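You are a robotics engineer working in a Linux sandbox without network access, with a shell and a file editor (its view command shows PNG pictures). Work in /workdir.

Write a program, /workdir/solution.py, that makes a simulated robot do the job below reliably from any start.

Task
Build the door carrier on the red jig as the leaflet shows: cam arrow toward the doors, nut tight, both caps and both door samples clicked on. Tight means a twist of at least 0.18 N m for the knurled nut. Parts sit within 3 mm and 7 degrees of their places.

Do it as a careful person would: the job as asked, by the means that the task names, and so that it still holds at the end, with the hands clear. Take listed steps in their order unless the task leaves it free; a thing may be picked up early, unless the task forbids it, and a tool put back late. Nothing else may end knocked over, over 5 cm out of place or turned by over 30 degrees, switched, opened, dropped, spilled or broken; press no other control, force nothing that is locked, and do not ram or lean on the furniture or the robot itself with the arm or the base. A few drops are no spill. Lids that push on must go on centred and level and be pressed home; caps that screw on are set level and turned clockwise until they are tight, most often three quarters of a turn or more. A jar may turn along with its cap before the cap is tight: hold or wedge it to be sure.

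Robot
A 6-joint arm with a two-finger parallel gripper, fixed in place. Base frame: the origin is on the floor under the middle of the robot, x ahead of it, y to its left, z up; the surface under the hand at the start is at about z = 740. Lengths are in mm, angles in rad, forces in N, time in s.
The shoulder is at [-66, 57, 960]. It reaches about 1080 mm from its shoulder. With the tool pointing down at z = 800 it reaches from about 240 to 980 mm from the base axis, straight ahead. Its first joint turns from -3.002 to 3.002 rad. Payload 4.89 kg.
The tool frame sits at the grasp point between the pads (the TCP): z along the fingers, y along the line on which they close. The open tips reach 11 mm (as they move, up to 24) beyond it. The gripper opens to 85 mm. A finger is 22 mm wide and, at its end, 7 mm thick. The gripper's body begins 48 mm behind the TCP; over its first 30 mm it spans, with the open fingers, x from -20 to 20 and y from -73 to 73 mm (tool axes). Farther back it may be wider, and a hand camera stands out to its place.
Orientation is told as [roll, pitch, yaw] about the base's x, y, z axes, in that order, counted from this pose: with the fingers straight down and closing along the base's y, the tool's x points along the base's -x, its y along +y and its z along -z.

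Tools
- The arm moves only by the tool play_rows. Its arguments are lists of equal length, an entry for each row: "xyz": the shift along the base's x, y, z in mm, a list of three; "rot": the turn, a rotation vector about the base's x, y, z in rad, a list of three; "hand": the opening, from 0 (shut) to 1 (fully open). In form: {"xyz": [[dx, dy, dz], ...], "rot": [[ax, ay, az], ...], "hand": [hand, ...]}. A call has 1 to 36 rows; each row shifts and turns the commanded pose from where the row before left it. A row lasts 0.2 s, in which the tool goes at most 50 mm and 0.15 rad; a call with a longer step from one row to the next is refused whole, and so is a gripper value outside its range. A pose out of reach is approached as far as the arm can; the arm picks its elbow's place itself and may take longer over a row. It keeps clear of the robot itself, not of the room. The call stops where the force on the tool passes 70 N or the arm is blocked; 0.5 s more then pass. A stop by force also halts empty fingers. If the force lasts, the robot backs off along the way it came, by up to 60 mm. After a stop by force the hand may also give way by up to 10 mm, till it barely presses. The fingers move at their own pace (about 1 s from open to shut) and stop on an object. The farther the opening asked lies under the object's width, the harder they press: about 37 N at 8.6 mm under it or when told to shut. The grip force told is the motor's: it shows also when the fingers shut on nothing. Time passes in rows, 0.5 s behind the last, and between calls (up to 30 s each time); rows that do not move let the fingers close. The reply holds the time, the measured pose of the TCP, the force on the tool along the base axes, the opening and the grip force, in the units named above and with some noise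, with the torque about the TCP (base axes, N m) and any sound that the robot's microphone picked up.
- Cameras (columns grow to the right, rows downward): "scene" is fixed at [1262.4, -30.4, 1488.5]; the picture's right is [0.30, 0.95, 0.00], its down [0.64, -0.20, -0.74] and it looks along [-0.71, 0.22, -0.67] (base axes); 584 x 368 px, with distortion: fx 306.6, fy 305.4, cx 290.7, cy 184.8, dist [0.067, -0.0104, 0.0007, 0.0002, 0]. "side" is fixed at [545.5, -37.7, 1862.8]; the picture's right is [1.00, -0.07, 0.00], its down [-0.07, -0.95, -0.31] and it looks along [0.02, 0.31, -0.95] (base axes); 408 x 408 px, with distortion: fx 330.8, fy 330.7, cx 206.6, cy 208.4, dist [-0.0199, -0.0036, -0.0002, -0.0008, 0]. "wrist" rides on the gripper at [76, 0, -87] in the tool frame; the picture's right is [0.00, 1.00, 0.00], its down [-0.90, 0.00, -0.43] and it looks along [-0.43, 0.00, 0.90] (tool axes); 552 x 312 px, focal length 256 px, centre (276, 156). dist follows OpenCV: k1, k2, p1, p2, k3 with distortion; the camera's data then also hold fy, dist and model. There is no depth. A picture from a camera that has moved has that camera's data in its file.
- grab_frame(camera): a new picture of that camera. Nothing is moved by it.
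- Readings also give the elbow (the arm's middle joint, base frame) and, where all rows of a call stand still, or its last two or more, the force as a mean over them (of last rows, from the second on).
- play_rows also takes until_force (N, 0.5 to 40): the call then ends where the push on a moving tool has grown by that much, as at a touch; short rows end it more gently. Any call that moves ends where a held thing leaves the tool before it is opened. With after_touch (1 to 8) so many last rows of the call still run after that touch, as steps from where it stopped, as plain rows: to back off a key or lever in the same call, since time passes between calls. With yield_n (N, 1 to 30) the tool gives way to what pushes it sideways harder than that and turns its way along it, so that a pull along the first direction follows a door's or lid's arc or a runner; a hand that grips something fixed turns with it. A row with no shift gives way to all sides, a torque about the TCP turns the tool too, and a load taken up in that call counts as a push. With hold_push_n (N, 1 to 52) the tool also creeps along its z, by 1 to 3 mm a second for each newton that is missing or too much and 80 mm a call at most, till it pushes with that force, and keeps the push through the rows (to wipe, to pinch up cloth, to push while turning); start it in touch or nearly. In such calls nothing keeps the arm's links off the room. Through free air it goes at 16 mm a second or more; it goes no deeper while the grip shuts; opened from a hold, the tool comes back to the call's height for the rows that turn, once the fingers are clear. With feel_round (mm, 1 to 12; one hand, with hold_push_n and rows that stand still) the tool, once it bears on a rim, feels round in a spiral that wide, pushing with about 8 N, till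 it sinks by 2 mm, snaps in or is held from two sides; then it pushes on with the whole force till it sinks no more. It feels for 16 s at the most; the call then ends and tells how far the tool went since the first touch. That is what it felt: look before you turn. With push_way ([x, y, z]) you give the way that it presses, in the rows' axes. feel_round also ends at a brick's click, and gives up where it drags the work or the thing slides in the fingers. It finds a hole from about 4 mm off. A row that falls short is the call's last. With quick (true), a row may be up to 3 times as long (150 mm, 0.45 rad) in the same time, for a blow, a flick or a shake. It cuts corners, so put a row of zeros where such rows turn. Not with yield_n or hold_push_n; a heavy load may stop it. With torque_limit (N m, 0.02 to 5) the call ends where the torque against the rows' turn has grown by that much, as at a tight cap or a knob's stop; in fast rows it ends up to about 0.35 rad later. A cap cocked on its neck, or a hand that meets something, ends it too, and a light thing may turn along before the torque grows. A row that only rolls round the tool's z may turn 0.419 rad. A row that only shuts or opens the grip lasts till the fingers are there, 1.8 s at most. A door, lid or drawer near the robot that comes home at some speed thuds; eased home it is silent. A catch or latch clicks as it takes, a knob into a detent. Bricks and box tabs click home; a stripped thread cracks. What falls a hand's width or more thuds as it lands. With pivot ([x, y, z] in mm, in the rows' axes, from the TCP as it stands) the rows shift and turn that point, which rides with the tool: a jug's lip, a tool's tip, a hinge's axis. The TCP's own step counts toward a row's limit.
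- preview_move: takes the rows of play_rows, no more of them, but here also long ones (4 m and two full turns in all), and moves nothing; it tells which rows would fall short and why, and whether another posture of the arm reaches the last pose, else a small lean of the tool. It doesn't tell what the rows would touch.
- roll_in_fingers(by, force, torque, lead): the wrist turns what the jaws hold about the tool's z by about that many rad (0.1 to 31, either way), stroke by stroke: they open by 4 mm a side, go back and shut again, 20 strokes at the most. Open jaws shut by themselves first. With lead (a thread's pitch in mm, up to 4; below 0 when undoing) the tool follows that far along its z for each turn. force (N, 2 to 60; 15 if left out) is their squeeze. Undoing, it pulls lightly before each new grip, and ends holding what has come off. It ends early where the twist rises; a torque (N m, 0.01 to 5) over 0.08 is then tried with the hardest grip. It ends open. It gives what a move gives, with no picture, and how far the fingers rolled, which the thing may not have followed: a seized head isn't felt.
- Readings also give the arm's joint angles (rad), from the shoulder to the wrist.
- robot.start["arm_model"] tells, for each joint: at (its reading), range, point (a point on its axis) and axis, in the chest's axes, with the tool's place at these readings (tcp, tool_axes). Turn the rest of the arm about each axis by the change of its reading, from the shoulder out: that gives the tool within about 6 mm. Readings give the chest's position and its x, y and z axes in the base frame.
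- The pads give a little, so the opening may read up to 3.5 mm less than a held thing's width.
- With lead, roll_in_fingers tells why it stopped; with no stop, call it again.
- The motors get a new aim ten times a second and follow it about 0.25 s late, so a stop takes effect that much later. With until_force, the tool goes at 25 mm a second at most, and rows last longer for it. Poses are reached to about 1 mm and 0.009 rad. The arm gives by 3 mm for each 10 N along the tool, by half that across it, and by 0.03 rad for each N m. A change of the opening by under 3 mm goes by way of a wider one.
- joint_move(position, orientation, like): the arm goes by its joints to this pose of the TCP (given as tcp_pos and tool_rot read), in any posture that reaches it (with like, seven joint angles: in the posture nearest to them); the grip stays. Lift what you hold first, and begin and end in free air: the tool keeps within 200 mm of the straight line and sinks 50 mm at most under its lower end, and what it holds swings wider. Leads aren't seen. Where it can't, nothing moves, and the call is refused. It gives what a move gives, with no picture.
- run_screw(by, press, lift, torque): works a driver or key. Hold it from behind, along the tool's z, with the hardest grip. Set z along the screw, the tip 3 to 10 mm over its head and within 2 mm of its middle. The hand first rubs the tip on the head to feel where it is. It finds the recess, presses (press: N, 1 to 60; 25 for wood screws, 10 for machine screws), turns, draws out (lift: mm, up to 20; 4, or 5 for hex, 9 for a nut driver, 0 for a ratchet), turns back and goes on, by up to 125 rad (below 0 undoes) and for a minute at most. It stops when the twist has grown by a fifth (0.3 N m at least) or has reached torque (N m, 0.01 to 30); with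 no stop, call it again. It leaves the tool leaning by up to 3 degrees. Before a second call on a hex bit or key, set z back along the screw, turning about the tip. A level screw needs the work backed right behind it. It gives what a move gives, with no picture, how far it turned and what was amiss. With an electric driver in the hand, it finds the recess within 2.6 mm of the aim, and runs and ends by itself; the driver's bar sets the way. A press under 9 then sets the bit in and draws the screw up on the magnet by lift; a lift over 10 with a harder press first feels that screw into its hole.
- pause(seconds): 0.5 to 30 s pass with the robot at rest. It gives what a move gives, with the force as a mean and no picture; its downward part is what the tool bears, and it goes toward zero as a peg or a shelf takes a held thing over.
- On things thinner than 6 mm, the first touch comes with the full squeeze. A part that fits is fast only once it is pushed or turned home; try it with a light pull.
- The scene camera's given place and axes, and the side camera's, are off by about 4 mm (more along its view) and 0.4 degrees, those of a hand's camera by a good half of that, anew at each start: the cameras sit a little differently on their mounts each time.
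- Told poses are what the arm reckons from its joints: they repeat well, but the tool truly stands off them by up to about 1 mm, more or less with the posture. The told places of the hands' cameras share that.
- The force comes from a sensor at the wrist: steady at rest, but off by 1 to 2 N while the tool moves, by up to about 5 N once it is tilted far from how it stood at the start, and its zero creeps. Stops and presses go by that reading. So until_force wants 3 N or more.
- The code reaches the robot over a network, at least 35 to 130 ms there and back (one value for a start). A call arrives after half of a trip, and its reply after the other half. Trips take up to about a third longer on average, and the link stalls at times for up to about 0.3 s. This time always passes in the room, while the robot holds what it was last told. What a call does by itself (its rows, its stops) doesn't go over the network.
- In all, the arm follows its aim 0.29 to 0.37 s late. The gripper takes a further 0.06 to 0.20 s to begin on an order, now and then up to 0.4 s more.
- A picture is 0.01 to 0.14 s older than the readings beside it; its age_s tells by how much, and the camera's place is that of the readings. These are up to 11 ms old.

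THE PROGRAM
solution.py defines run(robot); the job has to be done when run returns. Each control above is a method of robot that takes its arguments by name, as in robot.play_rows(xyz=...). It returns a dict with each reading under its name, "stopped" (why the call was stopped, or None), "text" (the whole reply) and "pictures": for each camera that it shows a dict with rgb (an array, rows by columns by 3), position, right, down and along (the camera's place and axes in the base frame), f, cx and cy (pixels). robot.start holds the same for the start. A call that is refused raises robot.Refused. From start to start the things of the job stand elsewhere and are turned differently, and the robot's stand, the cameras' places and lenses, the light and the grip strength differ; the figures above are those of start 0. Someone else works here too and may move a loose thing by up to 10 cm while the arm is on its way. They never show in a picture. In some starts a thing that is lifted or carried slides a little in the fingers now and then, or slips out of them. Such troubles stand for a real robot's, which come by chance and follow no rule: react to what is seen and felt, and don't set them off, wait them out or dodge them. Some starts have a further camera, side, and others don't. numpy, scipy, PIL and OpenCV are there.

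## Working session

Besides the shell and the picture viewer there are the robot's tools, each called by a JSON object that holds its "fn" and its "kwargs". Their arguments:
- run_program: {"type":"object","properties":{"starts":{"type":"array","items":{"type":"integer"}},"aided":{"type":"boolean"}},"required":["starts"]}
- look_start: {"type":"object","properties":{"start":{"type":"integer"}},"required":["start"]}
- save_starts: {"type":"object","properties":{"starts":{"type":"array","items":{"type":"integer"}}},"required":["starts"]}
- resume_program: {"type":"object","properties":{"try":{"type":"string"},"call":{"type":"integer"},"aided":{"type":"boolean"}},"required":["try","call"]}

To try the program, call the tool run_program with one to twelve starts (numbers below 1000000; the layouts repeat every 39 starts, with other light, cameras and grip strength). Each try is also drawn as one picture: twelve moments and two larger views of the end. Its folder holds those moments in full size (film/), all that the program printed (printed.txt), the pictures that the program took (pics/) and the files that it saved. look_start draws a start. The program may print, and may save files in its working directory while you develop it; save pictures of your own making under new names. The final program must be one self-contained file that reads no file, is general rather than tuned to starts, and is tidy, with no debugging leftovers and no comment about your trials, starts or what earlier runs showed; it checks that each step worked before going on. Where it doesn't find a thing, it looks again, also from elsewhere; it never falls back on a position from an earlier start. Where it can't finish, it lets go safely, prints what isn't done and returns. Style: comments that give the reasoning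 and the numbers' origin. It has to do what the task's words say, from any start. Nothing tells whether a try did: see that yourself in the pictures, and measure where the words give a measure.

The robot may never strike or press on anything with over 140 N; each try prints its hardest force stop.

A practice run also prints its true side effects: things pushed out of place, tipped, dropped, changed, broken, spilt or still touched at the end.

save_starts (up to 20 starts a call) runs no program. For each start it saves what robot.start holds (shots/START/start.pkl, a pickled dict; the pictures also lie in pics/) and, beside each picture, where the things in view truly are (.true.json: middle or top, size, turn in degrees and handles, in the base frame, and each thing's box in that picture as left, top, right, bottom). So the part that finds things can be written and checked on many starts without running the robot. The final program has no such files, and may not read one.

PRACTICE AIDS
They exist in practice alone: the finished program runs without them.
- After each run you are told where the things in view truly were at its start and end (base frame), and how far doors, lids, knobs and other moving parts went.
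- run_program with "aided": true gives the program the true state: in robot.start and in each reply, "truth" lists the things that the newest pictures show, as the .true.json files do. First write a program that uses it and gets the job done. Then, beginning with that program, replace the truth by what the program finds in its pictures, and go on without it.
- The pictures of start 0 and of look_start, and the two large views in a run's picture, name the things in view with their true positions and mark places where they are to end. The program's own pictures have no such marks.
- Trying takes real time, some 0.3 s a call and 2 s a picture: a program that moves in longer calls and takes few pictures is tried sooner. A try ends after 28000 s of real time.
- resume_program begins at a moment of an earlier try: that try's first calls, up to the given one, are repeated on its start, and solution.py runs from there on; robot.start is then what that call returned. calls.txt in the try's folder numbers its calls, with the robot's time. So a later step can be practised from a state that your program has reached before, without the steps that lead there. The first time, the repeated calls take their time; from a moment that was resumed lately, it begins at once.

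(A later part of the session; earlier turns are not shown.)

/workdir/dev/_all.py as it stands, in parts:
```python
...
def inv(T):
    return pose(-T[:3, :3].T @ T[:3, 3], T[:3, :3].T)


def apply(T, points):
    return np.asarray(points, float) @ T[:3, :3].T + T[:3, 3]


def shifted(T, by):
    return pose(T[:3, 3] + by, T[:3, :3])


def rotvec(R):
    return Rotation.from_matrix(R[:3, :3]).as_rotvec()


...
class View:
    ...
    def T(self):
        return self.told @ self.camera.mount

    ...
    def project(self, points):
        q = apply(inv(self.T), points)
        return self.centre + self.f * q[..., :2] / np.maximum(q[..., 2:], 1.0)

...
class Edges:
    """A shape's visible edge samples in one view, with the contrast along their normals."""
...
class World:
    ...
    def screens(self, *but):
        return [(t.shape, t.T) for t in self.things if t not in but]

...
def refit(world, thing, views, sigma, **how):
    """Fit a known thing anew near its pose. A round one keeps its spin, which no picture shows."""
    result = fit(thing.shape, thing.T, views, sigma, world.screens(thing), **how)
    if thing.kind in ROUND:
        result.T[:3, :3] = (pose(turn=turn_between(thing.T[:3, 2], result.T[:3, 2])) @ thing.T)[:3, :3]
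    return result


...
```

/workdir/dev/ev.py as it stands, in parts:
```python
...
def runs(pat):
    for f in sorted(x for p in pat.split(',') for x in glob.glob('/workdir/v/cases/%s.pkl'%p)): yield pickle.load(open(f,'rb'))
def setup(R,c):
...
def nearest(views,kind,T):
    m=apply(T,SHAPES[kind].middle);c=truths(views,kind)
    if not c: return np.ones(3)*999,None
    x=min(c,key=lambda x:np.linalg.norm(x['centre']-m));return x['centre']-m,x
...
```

View /workdir/v/see.png

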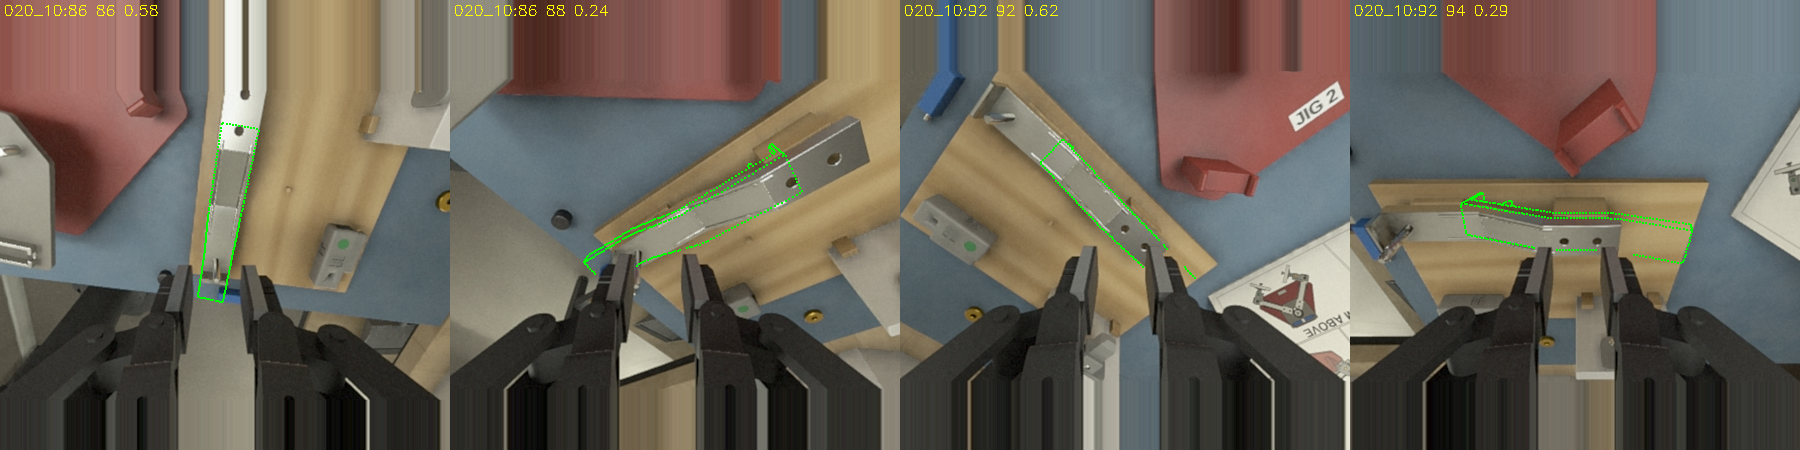

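```bash
cd /workdir/dev; export OMP_NUM_THREADS=1 OPENBLAS_NUM_THREADS=1; cat > evseat.py <<'E'
from ev import *
rows=[]
for R in runs(sys.argv[1]):
    for c in R['cases']:
        if c['what']!='seated': continue
        W,views,t=setup(R,c);seat=t.T=c['seat'];e,x=nearest(views,t.kind,seat)
        seen=refit(W,t,views,[1,1,.5,.005,.005,.02],pivot=(0,0,0));o=[]
        for up in(0,5):
            t.T=shifted(seat,Z*up);o.append(refit(W,t,views,[2.5,2.5,2.5,.08,.08,.06],pivot=t.shape.centre))
        f=max(o,key=lambda f:f.score);d=np.linalg.norm(apply(f.T,t.shape.centre)-apply(seat,t.shape.centre))
        ed=Edges(views[-1],t.shape,seen.T,W.screens(t),1);m=views[-1].project(apply(f.T,t.shape.points[ed.index]))-ed.pixels;px=np.percentile(np.abs((m*ed.normal).sum(1)),95)
        rows.append((f.score/seen.score,'%s %d %s s%.2f n%d free %.2f d%.1f a%.1f px%.1f  truth %s'%(R['run'][9:],c['n'],t.kind,seen.score,seen.count,f.score,d,np.degrees(np.linalg.norm(rotvec(f.T@inv(seat)))),px,e.round(1)),seen.score,px))
print(len(rows))
for r in sorted(rows,reverse=True)[:12]: print('%.2f'%r[0],r[1])
print()
for r in sorted(rows,key=lambda r:r[2])[:6]: print('%.2f'%r[0],r[1])
print()
for r in sorted(rows,key=lambda r:-r[3])[:8]: print('%.2f'%r[0],r[1])
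E
python evseat.py '020*'
```

```text
160
2.11 58 219 right holder s0.22 n306 free 0.47 d4.3 a4.0 px5.7  truth [-1.8 -2.7 -0.2]
1.52 55 459 door s0.50 n203 free 0.76 d1.9 a2.4 px2.4  truth [-0.6  0.6 -0.1]
1.44 22 321 door s0.58 n202 free 0.84 d1.7 a2.3 px2.4  truth [-0.7 -0.9  0.2]
1.40 10 378 door s0.57 n203 free 0.80 d3.8 a2.2 px3.1  truth [-0.   1.5 -0. ]
1.40 46 127 damper s0.49 n98 free 0.69 d3.0 a7.8 px10.7  truth [-1.3  2.3  5.9]
1.39 18 341 door s0.62 n203 free 0.86 d0.8 a2.0 px2.5  truth [1.1 1.2 0.2]
1.38 24 380 door s0.62 n202 free 0.87 d1.7 a1.9 px2.2  truth [0.9 0.9 0.1]
1.36 46 345 door s0.59 n203 free 0.81 d1.2 a2.0 px2.2  truth [ 0.3 -0.8  0.1]
1.36 32 385 door s0.58 n201 free 0.79 d1.6 a2.0 px2.0  truth [0.7 1.3 0.2]
1.36 58 221 right holder s0.37 n274 free 0.51 d2.3 a3.4 px2.2  truth [-2.2  0.2 -0.2]
1.35 31 344 door s0.61 n203 free 0.83 d1.6 a2.1 px2.3  truth [0.2 0.9 0. ]
1.32 32 403 door s0.61 n203 free 0.80 d0.6 a2.0 px2.5  truth [-0.8  0.5  0.1]

2.11 58 219 right holder s0.22 n306 free 0.47 d4.3 a4.0 px5.7  truth [-1.8 -2.7 -0.2]
1.36 58 221 right holder s0.37 n274 free 0.51 d2.3 a3.4 px2.2  truth [-2.2  0.2 -0.2]
1.10 32 237 left holder s0.45 n299 free 0.49 d2.4 a3.7 px3.4  truth [-0.7 -0.3 -0. ]
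1.15 46 291 left holder s0.46 n298 free 0.53 d2.6 a2.3 px2.7  truth [-1.3  0.6 -0.2]
1.13 10 276 right holder s0.47 n291 free 0.53 d2.4 a0.9 px2.2  truth [0.8 0.1 0. ]
1.18 31 271 left holder s0.48 n299 free 0.57 d2.9 a2.7 px3.4  truth [-2.   1.  -0.1]

1.40 46 127 damper s0.49 n98 free 0.69 d3.0 a7.8 px10.7  truth [-1.3  2.3  5.9]
1.11 32 73 arm s0.66 n302 free 0.73 d2.5 a1.6 px5.9  truth [-0.2 -0.6  0.1]
2.11 58 219 right holder s0.22 n306 free 0.47 d4.3 a4.0 px5.7  truth [-1.8 -2.7 -0.2]
1.19 10 139 damper s0.64 n86 free 0.76 d6.2 a3.8 px5.7  truth [ 0.4  0.1 -0. ]
1.10 32 237 left holder s0.45 n299 free 0.49 d2.4 a3.7 px3.4  truth [-0.7 -0.3 -0. ]
1.18 31 271 left holder s0.48 n299 free 0.57 d2.9 a2.7 px3.4  truth [-2.   1.  -0.1]
1.23 58 318 door s0.53 n203 free 0.66 d1.1 a2.3 px3.1  truth [-0.1 -0.8 -0. ]
1.40 10 378 door s0.57 n203 free 0.80 d3.8 a2.2 px3.1  truth [-0.   1.5 -0. ]
```

```bash
cd /workdir; ls; wc -l src/*.py; ls dev; ls runs | tail -30
```

```text
dev
pics
runs
shots
solution.py
src
src_020
start0
v
   244 src/a_geometry.py
   193 src/b_shapes.py
   284 src/c_vision.py
   419 src/d_motion.py
   298 src/e_find.py
   181 src/f_scout.py
   346 src/g_grasp.py
    45 src/h_steps.py
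   343 src/i_job.py
  2353 total
__pycache__
_all.py
aid.py
base.py
calls.py
cases.py
ck
closetest.py
cmploc.py
data.py
dbg.py
dims.py
dims2.py
drop.py
dry.py
dumpgrips.py
ed.py
ev.py
evloc.py
evseat.py
evsee.py
evspot.py
exp1.py
exp2.py
exp3.py
exp4.py
exp5.py
exp6.py
exp7.py
fake.py
feas.py
fitjig.py
fitparts.py
fitsmall.py
geo.py
gripeval.py
grips.py
hooks.py
ja.py
ja2.py
ja3.py
ja4.py
lib.py
mk.sh
mkworlds.py
mount0.pkl
nocases.py
outline.py
replay.py
see.py
show.py
t1.py
t2.py
t3.py
t4.py
t5.py
t6.py
topview.py
truth.py
worlds.pkl
016_start34
017_start12
018_start21
018_start4
018_start6
018_start8
019_start0
019_start11
019_start13
019_start19
019_start27
019_start3
019_start34
019_start37
019_start45
019_start47
019_start5
019_start7
020_start10
020_start18
020_start22
020_start24
020_start31
020_start32
020_start46
020_start55
020_start58
020_start66
020_start76
020_start86
```

```bash
cd /workdir; cat src/e_find.py src/f_scout.py
```

```text
# ======================================================================================
# Finding things: colour tells where to try, outlines which way round, edges the exact pose
# ======================================================================================

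SLAB = 12.0  # the boards and the jig's base are no higher; what lies on them is sought along with the table


def correlate(plan, stencil):
    return cv2.matchTemplate(plan, stencil, cv2.TM_CCORR)


class Evidence:
    """Where some views show one colour, and where edges, drawn on level grids as if seen from above."""

    def __init__(self, world, views, colour, but=()):
        self.world, self.views, self.colour, self.but = world, views, colour, but
        self.open_pixels = functools.lru_cache(None)(self.open_pixels)

    def open_pixels(self, view, height):
        """Where a new thing that lies so high over the table could show, hidden by nothing known."""
        world, level = self.world, self.world.table + height
        covered = np.zeros(view.rgb.shape[:2], np.uint8)
        for shape, T in view.screens + world.screens(*self.but):
            solids = [s for s in shape.solids if apply(T, s)[..., 2].max() > level + 3 or height == SLAB and shape.radius < 150]
            covered |= view.mask(solids + [JIG_LABEL] * (shape is SHAPES["jig"] and height == SLAB), T)
        known = (cv2.dilate(covered, disc(2)) == 0) & (view.rgb.max(2) > 0)
        if self.colour in ("grey", "dark", "wood"):  # beyond the table's edge, the room has these colours
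            rows, columns = np.indices(known.shape)
            known &= world.top[world.cells(view.on_level(np.dstack([columns, rows]), level - SLAB))] > 8
        return known

    def plans(self, centre, cells, cell, height=0.0):
        """Grid points (rows along y), and five grids for each view and a thing that lies so high:
        it could show, the colour shows, the colour shows where nothing known stands, the two of the edges."""
        steps = np.arange(-cells, cells + 1) * cell
        points = centre + np.stack([*np.meshgrid(steps, steps), np.zeros((len(steps),) * 2)], -1)
        plans = []
        for view in self.views:
            known, bare = (self.open_pixels(view, h) for h in (max(SLAB, 4 * round(height / 4)), SLAB))
            tone, pixels = view.tones[self.colour], view.project(points).astype(np.float32)
            plans.append([cv2.remap(m.astype(np.float32), pixels, None, cv2.INTER_LINEAR)
                          for m in (known, tone * known, tone * bare, *view.grain * known)])
        return points, np.array(plans)

    def blobs(self, centre, reach, radius, count):
        """The likeliest middles, best first, of patches of about that radius on the table."""
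        cell = np.clip(radius / 5, 3, 8)
        points, plans = self.plans(centre, int(reach / cell), cell)
        known, coloured = plans[:, :2].sum(0)
        plan = coloured / (known + 0.3) * (self.world.top[self.world.cells(points)] > -10)
        patch = (cv2.GaussianBlur(plan, (0, 0), 0.6 * radius / cell)
                 - 0.8 * cv2.GaussianBlur(plan, (0, 0), 1.5 * radius / cell))
        peaks = (patch >= ndimage.maximum_filter(patch, int(1.4 * radius / cell) | 1)) & (patch > 0.04)
        return points[peaks][np.argsort(-patch[peaks])[:count]]

    @staticmethod
    def colour_stencils(kind, T, eye, centre, cells, cell):
        """A thing's coloured outline on a grid as seen from the eye, and a rim round it, each summing to 1."""
        def outline(solids):
            rays = [apply(T, s.reshape(-1, 3)) - eye for s in solids]
            on_grid = [eye + r * (centre[2] - eye[2]) / np.minimum(r[:, 2:], -1) for r in rays]
            return painted((2 * cells + 1,) * 2, [(p - centre)[:, :2] / cell + cells for p in on_grid])
        solids = SHAPES[kind].solids
        inner = outline(solids) > outline(solids[1:2] if kind in ("jig", "damper") else [])  # plate and rod are grey
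        rim = cv2.dilate(inner.astype(np.uint8), disc(4)) > inner
        return [(m / max(m.sum(), 1)).astype(np.float32) for m in (inner, rim)]

    @staticmethod
    def edge_stencils(shape, T, view, centre, cells, cell):
        """A shape's visible edges on a grid, as the view's grain would show them."""
        pixels, normals = view.trace(shape, T, shape.visible(T, view.eye))
        x, y = np.clip(np.rint((view.on_level(pixels, centre[2]) - centre)[:, :2] / cell) + cells, 0, 2 * cells).astype(int).T
        stencils = np.zeros((2 * cells + 1,) * 2, np.complex64)
        np.add.at(stencils, (y, x), (normals @ (1, 1j)) ** 2 / max(len(x), 1))
        return stencils.real.copy(), stencils.imag.copy()

    def match(self, kind, T):
        """Near 1 where the views show just this outline in this colour, 0 where they show none of it."""
        return self.search(kind, [T], 0)[0][0]

    def search(self, kind, poses, reach):
        """(match, pose), best first, for some poses, each shifted level by up to `reach` to suit best.

        For small parts the edges count too: a round outline does not tell their turn, nor colour
        their place on a thing of the same colour.
        """
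        shape = SHAPES[kind]
        centre = np.mean([apply(T, shape.middle) for T in poses], axis=0)
        pixel = min(np.linalg.norm(v.eye - centre) / v.f for v in self.views)
        cell = np.clip(max(shape.radius / 22, 1.2 * pixel), 0.8, 6)
        own, free, fine = int(1.5 * shape.radius / cell) + 5, int(reach / cell), reach and shape.radius < 40
        plans = self.plans(centre, own + free, cell, shape.lowest(poses[0]) - self.world.table)[1]
        shown = [(view, plan) for view, plan in zip(self.views, plans) if plan[0].mean() > 0.1]
        found = []
        for T in poses if shown else ():
            votes, lines, voters = 0, 0, 0.3
            for view, (known, coloured, astray, *grain) in shown:
                inner, rim = self.colour_stencils(kind, T, view.eye, centre, own, cell)
                votes += correlate(coloured, inner) - 0.7 * correlate(astray, rim)
                voters += correlate(known, inner)
                if fine:
                    lines += sum(map(correlate, grain, self.edge_stencils(shape, T, view, centre, own, cell)))
            _, best, _, (x, y) = cv2.minMaxLoc(votes / voters * (np.maximum(0.25 + 1.5 * lines / voters, 0) if fine else 1))
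            found.append((best, shifted(T, np.array([x - free, y - free, 0]) * cell)))
        return sorted(found, key=lambda f: -f[0]) or [(0.0, poses[0])]


def alike(kind, A, B, mm, angle):
    shape = SHAPES[kind]
    along = abs(A[:3, 2] @ B[:3, 2]) if kind in TWO_FACED else A[:3, 2] @ B[:3, 2]
    turned = np.arccos(np.clip(along, -1, 1)) if kind in ROUND else np.linalg.norm(rotvec(A @ inv(B)))
    return np.linalg.norm(apply(A, shape.centre) - apply(B, shape.centre)) < mm and turned < angle


def poses_at(kind, x, y, level, coarse=False):
    """The thing in each of its rests and at all yaws. From afar, a small part's rests all look alike."""
    shape = SHAPES[kind]
    step = 6 if shape.radius > 150 else 10 if shape.radius > 60 else 15
    return [shape.lying(flat(0, 0, 0, yaw) @ rest, x, y, level) for rest in rests(kind)[:1 if coarse and shape.radius < 40 else None]
            for yaw in rad(np.arange(0, 1 if kind in ROUND and abs(rest[2, 2]) > 0.9 else 360, step * (1 + coarse)))]


def distinct(kind, found, count, mm=10, angle=rad(35)):
    kept = []
    for match, T in sorted(found, key=lambda f: -f[0]):
        if len(kept) < count and not any(alike(kind, T, other, mm, angle) for _, other in kept):
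            kept.append((match, T))
    return kept


def find_table(world, overviews, start):
    """Set the table's outline and the cameras' casts. Returns views of the fixed cameras' first
    pictures, or None if the overviews show no table.

    In the hand camera's overviews the table is the bluest eighth. The fixed cameras learn its
    colour there and add what lies beyond the overviews, leaving out the robot's blue joints.
    """
    def table_in(views):
        points, plans = Evidence(world, views, "table").plans(np.r_[world.kinematics.foot[:2], world.table], 150, 10)
        return points, plans[:, 1].max(0) > 0.6

    def largest(patches):
        labels, _ = ndimage.label(ndimage.binary_opening(patches))
        return labels == 1 + np.bincount(labels.ravel(), minlength=2)[1:].argmax()

    seen = np.concatenate([chroma(v.rgb)[::3, ::3].reshape(-1, 2) for v in overviews])
    overviews[0].camera.learn_cast(seen[np.argsort(seen[:, 0] - seen[:, 1])[:len(seen) // 8]])
    points, table = table_in(overviews)
    near_part, fixed = points[largest(table)], []
    if len(near_part) < 2000:  # under 0.2 square metres
        return None
    joint = Shape([], bulk=[rod(125, 0, 0, -100, 100)])
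    for view in [View(picture) for name, picture in start["pictures"].items() if name != "wrist"]:
        view.screens = [(joint, pose(np.add(start["chest position"], at))) for at in start["arm_model"]["point"]]
        x, y = view.project(near_part[view.sees(near_part)]).astype(int).T
        if len(x) > 300:
            view.camera.learn_cast(chroma(view.rgb)[y, x])
            fixed.append(view)
            beyond = ~np.any([v.sees(points.reshape(-1, 3)) for v in overviews], axis=0).reshape(table.shape)
            table |= table_in([view])[1] & ndimage.binary_dilation(beyond, iterations=2)
    world.set_outline(points[largest(table)])
    return fixed


def find_large(world, views, kind, centre, reach, but=()):
    """The best fit near a centre of the jig, a board or the leaflet, which stand level on the table."""
    shape, best = SHAPES[kind], Fit(None, 0.0, 0)
    evidence = Evidence(world, views, COLOUR_OF[kind], but)
    for x, y, _ in evidence.blobs(np.r_[centre[:2], world.table + shape.middle[2] * (kind != "jig")], reach, 130, 3):
        if any(COLOUR_OF[t.kind] == COLOUR_OF[kind] and np.hypot(*(t.middle[:2] - (x, y))) < 200
               for t in world.things if t not in but):
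            continue
        for match, T in distinct(kind, evidence.search(kind, poses_at(kind, x, y, world.table), 110), 3, 30, rad(15)):
            result = fit(shape, T, views, [8, 8, 0, 0, 0, 0.05], world.screens(*but))
            if match > 0.15 and result.score * result.count > best.score * best.count:
                best = result
        if best.score > 0.5:
            break
    return best.T if best.score > 0.33 else None


def board_load(side):
    """The kinds that a board has seats for, with their poses on it."""
    return [("arm", flat(-79 * side, 54.7, 44, rad(-90))), ("door", flat(60.8 * side, 94.8, 12, rad(90 * side))),
            (f"{SIDES[side]} holder", flat(67.5 * side + 1.5, -125, 12, rad(90)))]


def identify_board(world, views, T):
    """A board's slab looks the same either way round; what stands in its seats tells them apart."""
    evidence = Evidence(world, views, "grey")
    options = [(sum(evidence.search(kind, [T @ turn @ seat], 6)[0][0] for kind, seat in board_load(side)), side, k, turn)
               for side in SIDES for k, turn in enumerate((np.eye(4), flat(0, 0, 0, np.pi)))]
    _, side, _, turn = max(options)
    return side, T @ turn


def ledges(world, but):
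    """(level, outline) of the faces of upright things on which a part can lie."""
    return [(round(thing.T[2, 3] + z, 1), apply(thing.T, ring(outline[:, 0], z))[:, :2].astype(np.float32))
            for thing in world.things if thing not in but and tilt_of(thing.T) < 0.03 for z, outline in thing.shape.ledges]


def support_levels(world, ledges, x, y, radius):
    """Heights of the table and of the ledges within `radius` of a place."""
    inside = [(level, cv2.pointPolygonTest(outline, (float(x), float(y)), True)) for level, outline in ledges]
    covered = any(depth > radius and level <= world.table + SLAB for level, depth in inside)
    return sorted({level for level, depth in inside if depth > -radius} | (set() if covered else {world.table}))


def candidates(evidence, ledges, kind, x, y, reach, coarse=False, levels=None):
    """(match, pose) of a part in each way of lying near a place, on a face that is there to bear it."""
    world, shape, found = evidence.world, SHAPES[kind], []
    for level in levels or support_levels(world, ledges, x, y, shape.radius / 2 + reach):
        found += [(match, T) for match, T in evidence.search(kind, poses_at(kind, x, y, level, coarse), reach)
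                  if level in support_levels(world, ledges, *apply(T, shape.middle)[:2], shape.radius / 2)]
    return found


def tipped(world, ledges, kind, T):
    """Poses like T, but leaning on something, toward all sides."""
    shape = SHAPES[kind]
    x, y, _ = apply(T, shape.centre)
    level = min([z for z in support_levels(world, ledges, x, y, shape.radius) if z > shape.lowest(T) - 15] + [shape.lowest(T)])
    angles = (19, 38, 57) if shape.radius < 25 else (13, 26) if shape.radius < 60 else (10,)
    return [shape.lying(pose(turn=np.r_[axis, 0]) @ T, x, y, level)
            for angle in angles for axis in circle(rad(angle), n=8 if angle < 20 else 12)]


def propped(world, thing, T):
    """Whether a part at T would have another thing to lean on."""
    points = apply(T, thing.shape.skin)
    points = points[points[:, 2] > points[:, 2].min() + 4]
    return any(t.shape.depth_inside(apply(inv(t.T), points)).max() > -3 for t in world.things if t is not thing)


def locate(world, views, thing, reach):
    """The best fit of a loose part near where it is thought to be, in whatever way it lies.

    Its .match tells how well its colour suits, its .lead by what factor it beats other ways of lying.
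    """
    kind, shape, others, faces = thing.kind, thing.shape, world.screens(thing), ledges(world, [thing])
    evidence = Evidence(world, views, COLOUR_OF[kind], [thing])
    fits = []

    def attempt(T, level):
        sigma = [2, 2, 0, 0, 0, 0.1] if level else [1.5, 1.5, 2, 0.12, 0.12, 0.12]
        result = fit(shape, T, views, sigma, others, pivot=shape.centre)
        result.level, result.match = level, evidence.match(kind, result.T)
        result.borne = level or propped(world, thing, result.T)
        # Edges that show speak for a pose, missing ones against it. A free fit always finds a few more.
        result.rating = max(result.count * (result.score - 0.3), 1) * result.match * (1 if level else 0.85 if result.borne else 0.6)
        if kind == "damper":  # only its low rod tells which side is up
            rod_points = apply(result.T, np.linspace((28, 0, 4.8), (37, 0, 4.8), 8))
            result.rating *= 1 + np.mean([v.tone_at("grey", rod_points) for v in views])
        fits.append(result)
        fits.sort(key=lambda f: -f.rating)

    found = candidates(evidence, faces, kind, *apply(thing.T, shape.centre)[:2], reach)
    lying = [f for rest in rests(kind) for f in distinct(kind, [f for f in found if f[1][2, :3] @ rest[2, :3] > 0.99], 3, 6)]
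    lying.sort(key=lambda f: -f[0])
    leaning = [f for _, T in lying[:3] + [f for f in lying[3:] if tilt_of(f[1]) < 0.1][:2]
               for f in evidence.search(kind, tipped(world, faces, kind, T), 8)]
    least = 0.65 * max([match for match, _ in lying + leaning] + [0.15])
    for match, T in lying:
        if match > least:
            attempt(T, True)
    for T in [thing.T] + [f.T for f in fits[:2]] + [T for match, T in distinct(kind, leaning, 6, 4, rad(22)) if match > least]:
        attempt(T, False)
    for result in fits[:2]:
        attempt(result.T, result.level)
    best = next((f for f in fits if f.level and alike(kind, f.T, fits[0].T, 2.5, rad(7))), fits[0])
    best.lead = fits[0].rating / max([f.rating for f in fits if not alike(kind, f.T, best.T, 6, rad(25))] + [1e-3])
    if kind in TWO_FACED and best.T[2, 2] < 0:
        best.T = best.T @ pose(2 * shape.centre, X * np.pi)
    return best


def spot(world, views, kind, centre, fallen):
    """Rough poses, likeliest first, of loose parts of a kind that the world does not know yet.

    One that has fallen may also lie high up on the things near the centre.
    """
    shape, evidence = SHAPES[kind], Evidence(world, views, COLOUR_OF[kind])
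    size, faces = np.sort(np.ptp(shape.corners, axis=0)), ledges(world, ())
    slabs = [face for face in faces if face[0] <= world.table + SLAB]
    found = []
    for x, y, _ in evidence.blobs(np.r_[centre[:2], world.table + SLAB], 900, np.sqrt(size[1] * size[2]) / 2, 6):
        if np.hypot(*(world.kinematics.foot[:2] - (x, y))) < FARTHEST:
            found += candidates(evidence, slabs, kind, x, y, 8 + size[2] / 4, coarse=True)
    for level, outline in faces if fallen else ():
        middle, radius = cv2.minEnclosingCircle(outline)
        if level > world.table + SLAB and np.linalg.norm(middle - centre[:2]) < 300:
            found += candidates(evidence, faces, kind, *middle, radius, True, [level])
    found = [(match, fit(shape, T, views, [2, 2, 0, 0, 0, 0.15], world.screens()))
             for match, T in distinct(kind, found, 6, 0.8 * size[1:].mean(), 2 * np.pi) if match > 0.12]
    return [(match, seen) for match, seen in sorted(found, key=lambda f: -f[0] - 0.5 * f[1].score)]


def refit(world, thing, views, sigma, **how):
    """Fit a known thing anew near its pose. A round one keeps its spin, which no picture shows."""
    result = fit(thing.shape, thing.T, views, sigma, world.screens(thing), **how)
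    if thing.kind in ROUND:
        result.T[:3, :3] = (pose(turn=turn_between(thing.T[:3, 2], result.T[:3, 2])) @ thing.T)[:3, :3]
    return result


class Scout:
    """Moves the hand camera about to find the things, and again when one is not where it was."""

    def __init__(self, hand):
        self.hand, self.world = hand, hand.world
        self.jig = None
        self.views = []  # wide views that still hold true
        self.refuted = []  # (kind, place) of likenesses that a close look did not bear out

    def survey(self):
        """Find the table, the jig, the leaflet and the boards, and the parts in the boards' seats."""
        world, start = self.world, self.hand.robot.start
        red = Evidence(world, [View(p) for p in start["pictures"].values()], "red").blobs(Z * world.table, 1100, 130, 1)
        for centre in [*red, *[apply(flat(0, 0, world.table, rad(a)), 650 * X) for a in (0, 70, -70, 130, -130)]]:
            self.views = self.overviews(centre)
            fixed = find_table(world, self.views, start)
            T = None if fixed is None else find_large(world, self.views, "jig", centre, 700)
            if T is not None:
                break
        else:
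            raise Trouble("the jig is nowhere to be seen")
        self.jig = Thing("jig", T)
        world.things.append(self.jig)
        leaflet = Thing("leaflet", self.find_large("leaflet", self.jig.middle, 600, also=fixed))
        world.things.append(leaflet)
        self.calibrate()
        for _ in BOARDS:
            side, T = identify_board(world, self.views, self.find_large("right board", self.jig.middle, 600))
            world.things += [Thing(f"{SIDES[side]} board", T)] + [Thing(kind, T @ seat) for kind, seat in board_load(side)]
        for board in world.all(*BOARDS):
            heading = np.arctan2(*(self.jig.middle - board.middle)[1::-1])
            views = self.views[:3] + self.look(board.middle, 340, rad(20), heading, board)
            world.move(board, refit(world, board, views, [2, 2, 0, 0, 0, 0.01]).T)
            for part in world.riders(board):
                seen = refit(world, part, views, [2, 2, 0, 0, 0, 0.03])
                part.T, part.doubtful = seen.T, seen.score < 0.3
        leaflet.T = refit(world, leaflet, self.views, [6, 6, 0, 0, 0, 0.02]).T

    def overviews(self, centre):
        """Three pictures from 390 mm up, above the leaflet's top, that take in 1.2 m of table."""
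        foot, views = self.world.kinematics.foot, []
        out, bearing = np.linalg.norm((centre - foot)[:2]), np.arctan2(*(centre - foot)[1::-1])
        for side in (-1, 0, 1)[::1 if np.cross(centre - foot, self.hand.T[:3, 3] - foot)[2] < 0 else -1]:
            turned = flat(*foot[:2], self.world.table + 390, bearing + side * np.arctan(350 / out))
            self.hand.go(turned @ pose(X * np.clip(np.hypot(out, 300 * side) - 170, 380, 800), DOWN), FULL_OPENING)
            views.append(self.hand.picture())
        return views

    def look(self, *how):
        """Add a wide view. Returns it in a list, which is empty if there was no pose to take it from."""
        taken = [view for view in [self.hand.look_at(*how)] if view]
        self.views += taken
        return taken

    def calibrate(self):
        """Correct the hand camera's mount on the jig, seen from four sides."""
        jig, camera = self.jig, self.hand.camera
        for _ in range(3):
            bearing, views = np.arctan2(jig.T[1, 3], jig.T[0, 3]), []
            for heading, distance in ((-135, 230), (-45, 170), (45, 230), (135, 170)):
                views += self.look(apply(jig.T, (0, -20, 100)), distance, rad(25), bearing + rad(heading), jig)
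                if views and refit(self.world, jig, views[-1:], [4, 4, 3, 0, 0, 0.01]).score < 0.42:
                    break
            else:
                T = calibrate(jig.shape, jig.T, views)
                if min(fit(jig.shape, T, [v], [1, 1, 1, 0, 0, 0]).score for v in views) > 0.45:
                    jig.T = T
                    return
            camera.mount = np.eye(4)
            self.views = self.overviews(jig.middle)
            self.refind(jig)
        raise Trouble("the jig does not look as it should")

    def scan(self, centre, distance, count):
        """Yield the views at hand, then one new view after another of what is least seen near the centre."""
        world, steps = self.world, np.arange(-800, 801, 25.0)
        points = np.r_[centre[:2], world.table + 18] + np.stack([*np.meshgrid(steps, steps), np.zeros((len(steps),) * 2)], -1)
        useful = (world.top[world.cells(points)] > 0) & (np.linalg.norm((points - world.kinematics.foot)[..., :2], axis=2) < FARTHEST)
        unseen = useful * (np.exp(-np.linalg.norm((points - centre)[..., :2], axis=2) / 150) + 0.01)
        views = list(self.views)
        for _ in range(count):
            if views:
                yield views
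            for view in views:
                near = useful & (np.linalg.norm(points - view.eye, axis=2) < 1.5 * distance)
                unseen[near] *= 1 - 0.3 * view.sees(points[near]) - 0.6 * view.sees(points[near], world.screens())
            target = points[np.unravel_index(ndimage.gaussian_filter(unseen, 2.5).argmax(), unseen.shape)]
            near = np.linalg.norm(points - target, axis=2) < 0.4 * distance

            def gain(way):
                eye = apply(self.hand.stance(target, way[1], way[0], distance), HAND_CAMERA[:3, 3])
                hidden_there = np.any([shape.hides(T, eye, points[near]) for shape, T in world.screens()], axis=0)
                return (unseen[near] @ ~hidden_there) * (1 - 0.1 * way[0])
            tilt, heading = max(itertools.product(rad([12, 38, 50]), rad(np.arange(0, 360, 45))), key=gain)
            views = self.look(target, distance, tilt, heading)
            unseen[near] *= 0.7
        if views:
            yield views

    def find_large(self, kind, centre, reach, but=(), also=()):
        for _ in self.scan(centre, 480, 5):
            T = find_large(self.world, [*self.views, *also], kind, centre, reach, but)
            if T is not None:
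                return T
        raise Trouble(f"the {kind} is nowhere to be seen")

    def refind(self, thing):
        """Measure the jig or a board anew, which may have been moved. Returns whether it was."""
        world, before = self.world, thing.T
        self.look(thing.middle, 350, rad(12), None, thing)
        T = self.find_large(thing.kind, thing.middle, 250, [thing, *world.riders(thing), self.hand.held])
        if thing.kind in BOARDS and T[:3, 0] @ before[:3, 0] < 0:
            T = T @ flat(0, 0, 0, np.pi)
        options = []
        for T in (before, T):
            world.move(thing, T)
            options.append(refit(world, thing, self.views, [2, 2, 0, 0, 0, 0.015]))
        world.move(thing, max(options, key=lambda f: f.score).T)
        return np.abs(apply(thing.T, thing.shape.corners) - apply(before, thing.shape.corners)).max() > 4

    def refresh(self, place):
        """Forget the old views, and measure the jig and the boards near a place anew."""
        self.views, self.refuted = [], []
        near = [t for t in self.world.all("jig", *BOARDS) if np.linalg.norm((t.middle - place)[:2]) < t.shape.radius + 80]
        return any([self.refind(thing) for thing in sorted(near, key=lambda t: np.linalg.norm(t.middle - place))])

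    def inspect(self, thing):
        """Measure a loose part from close by, from more sides while in doubt. Returns whether it is there."""
        views, found = [], None
        for distance, tilt in ((170, 25), (150, 38), (150, 50), (170, 50)):
            # The later views face what tells the ways of lying apart: a round part's end, another's flank.
            telling = thing.T[:3, 2] if thing.kind in ROUND else np.cross(Z, thing.T[:3, 0])
            heading = np.arctan2(telling[1], telling[0]) + np.pi * len(views) if len(views) > 1 else None
            view = self.hand.look_at(thing.middle, distance * max(1, thing.shape.radius / 65), rad(tilt), heading, thing, views)
            if view is None:
                break
            views.append(view)
            x, y, _ = apply(thing.T, thing.shape.centre)
            found = locate(self.world, views, thing.kind, x, y, 14 if found else 26, [thing])
            if not found or found.match < 0.2:
                return False
            thing.T, thing.level = found.T, found.level
            if len(views) > 1 and (found.lead > 1.4 or found.score < 0.35):
                break
        # Shadows and print can pass for a part in one picture, but not from two sides.
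        thing.doubtful = not (found and found.score > (0.42 if len(views) > 1 else 0.62) and found.match > 0.3)
        return not thing.doubtful

    def find_part(self, kind, centre):
        """Find one more loose part of a kind, searching outward from a centre."""
        for views in self.scan(centre, 300, 18):
            for T in spot(self.world, views, kind, centre, 900):
                thing = Thing(kind, T)
                if any(k == kind and np.linalg.norm(place - thing.middle) < 20 for k, place in self.refuted):
                    continue
                self.refuted.append((kind, thing.middle))
                self.world.things.append(thing)
                thing.doubtful = True
                if self.inspect(thing):
                    return
                self.world.things.remove(thing)
        raise Trouble(f"a {kind} is nowhere to be seen")

    def find_parts(self, centre):
        """Measure the doubtful parts again and find those that are missing."""
        for thing in self.world.loose():
            if thing.doubtful and not self.inspect(thing):
                self.world.things.remove(thing)
        for kind, count in PARTS.items():
            for _ in range(count - len(self.world.all(kind))):
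                self.find_part(kind, centre)
```

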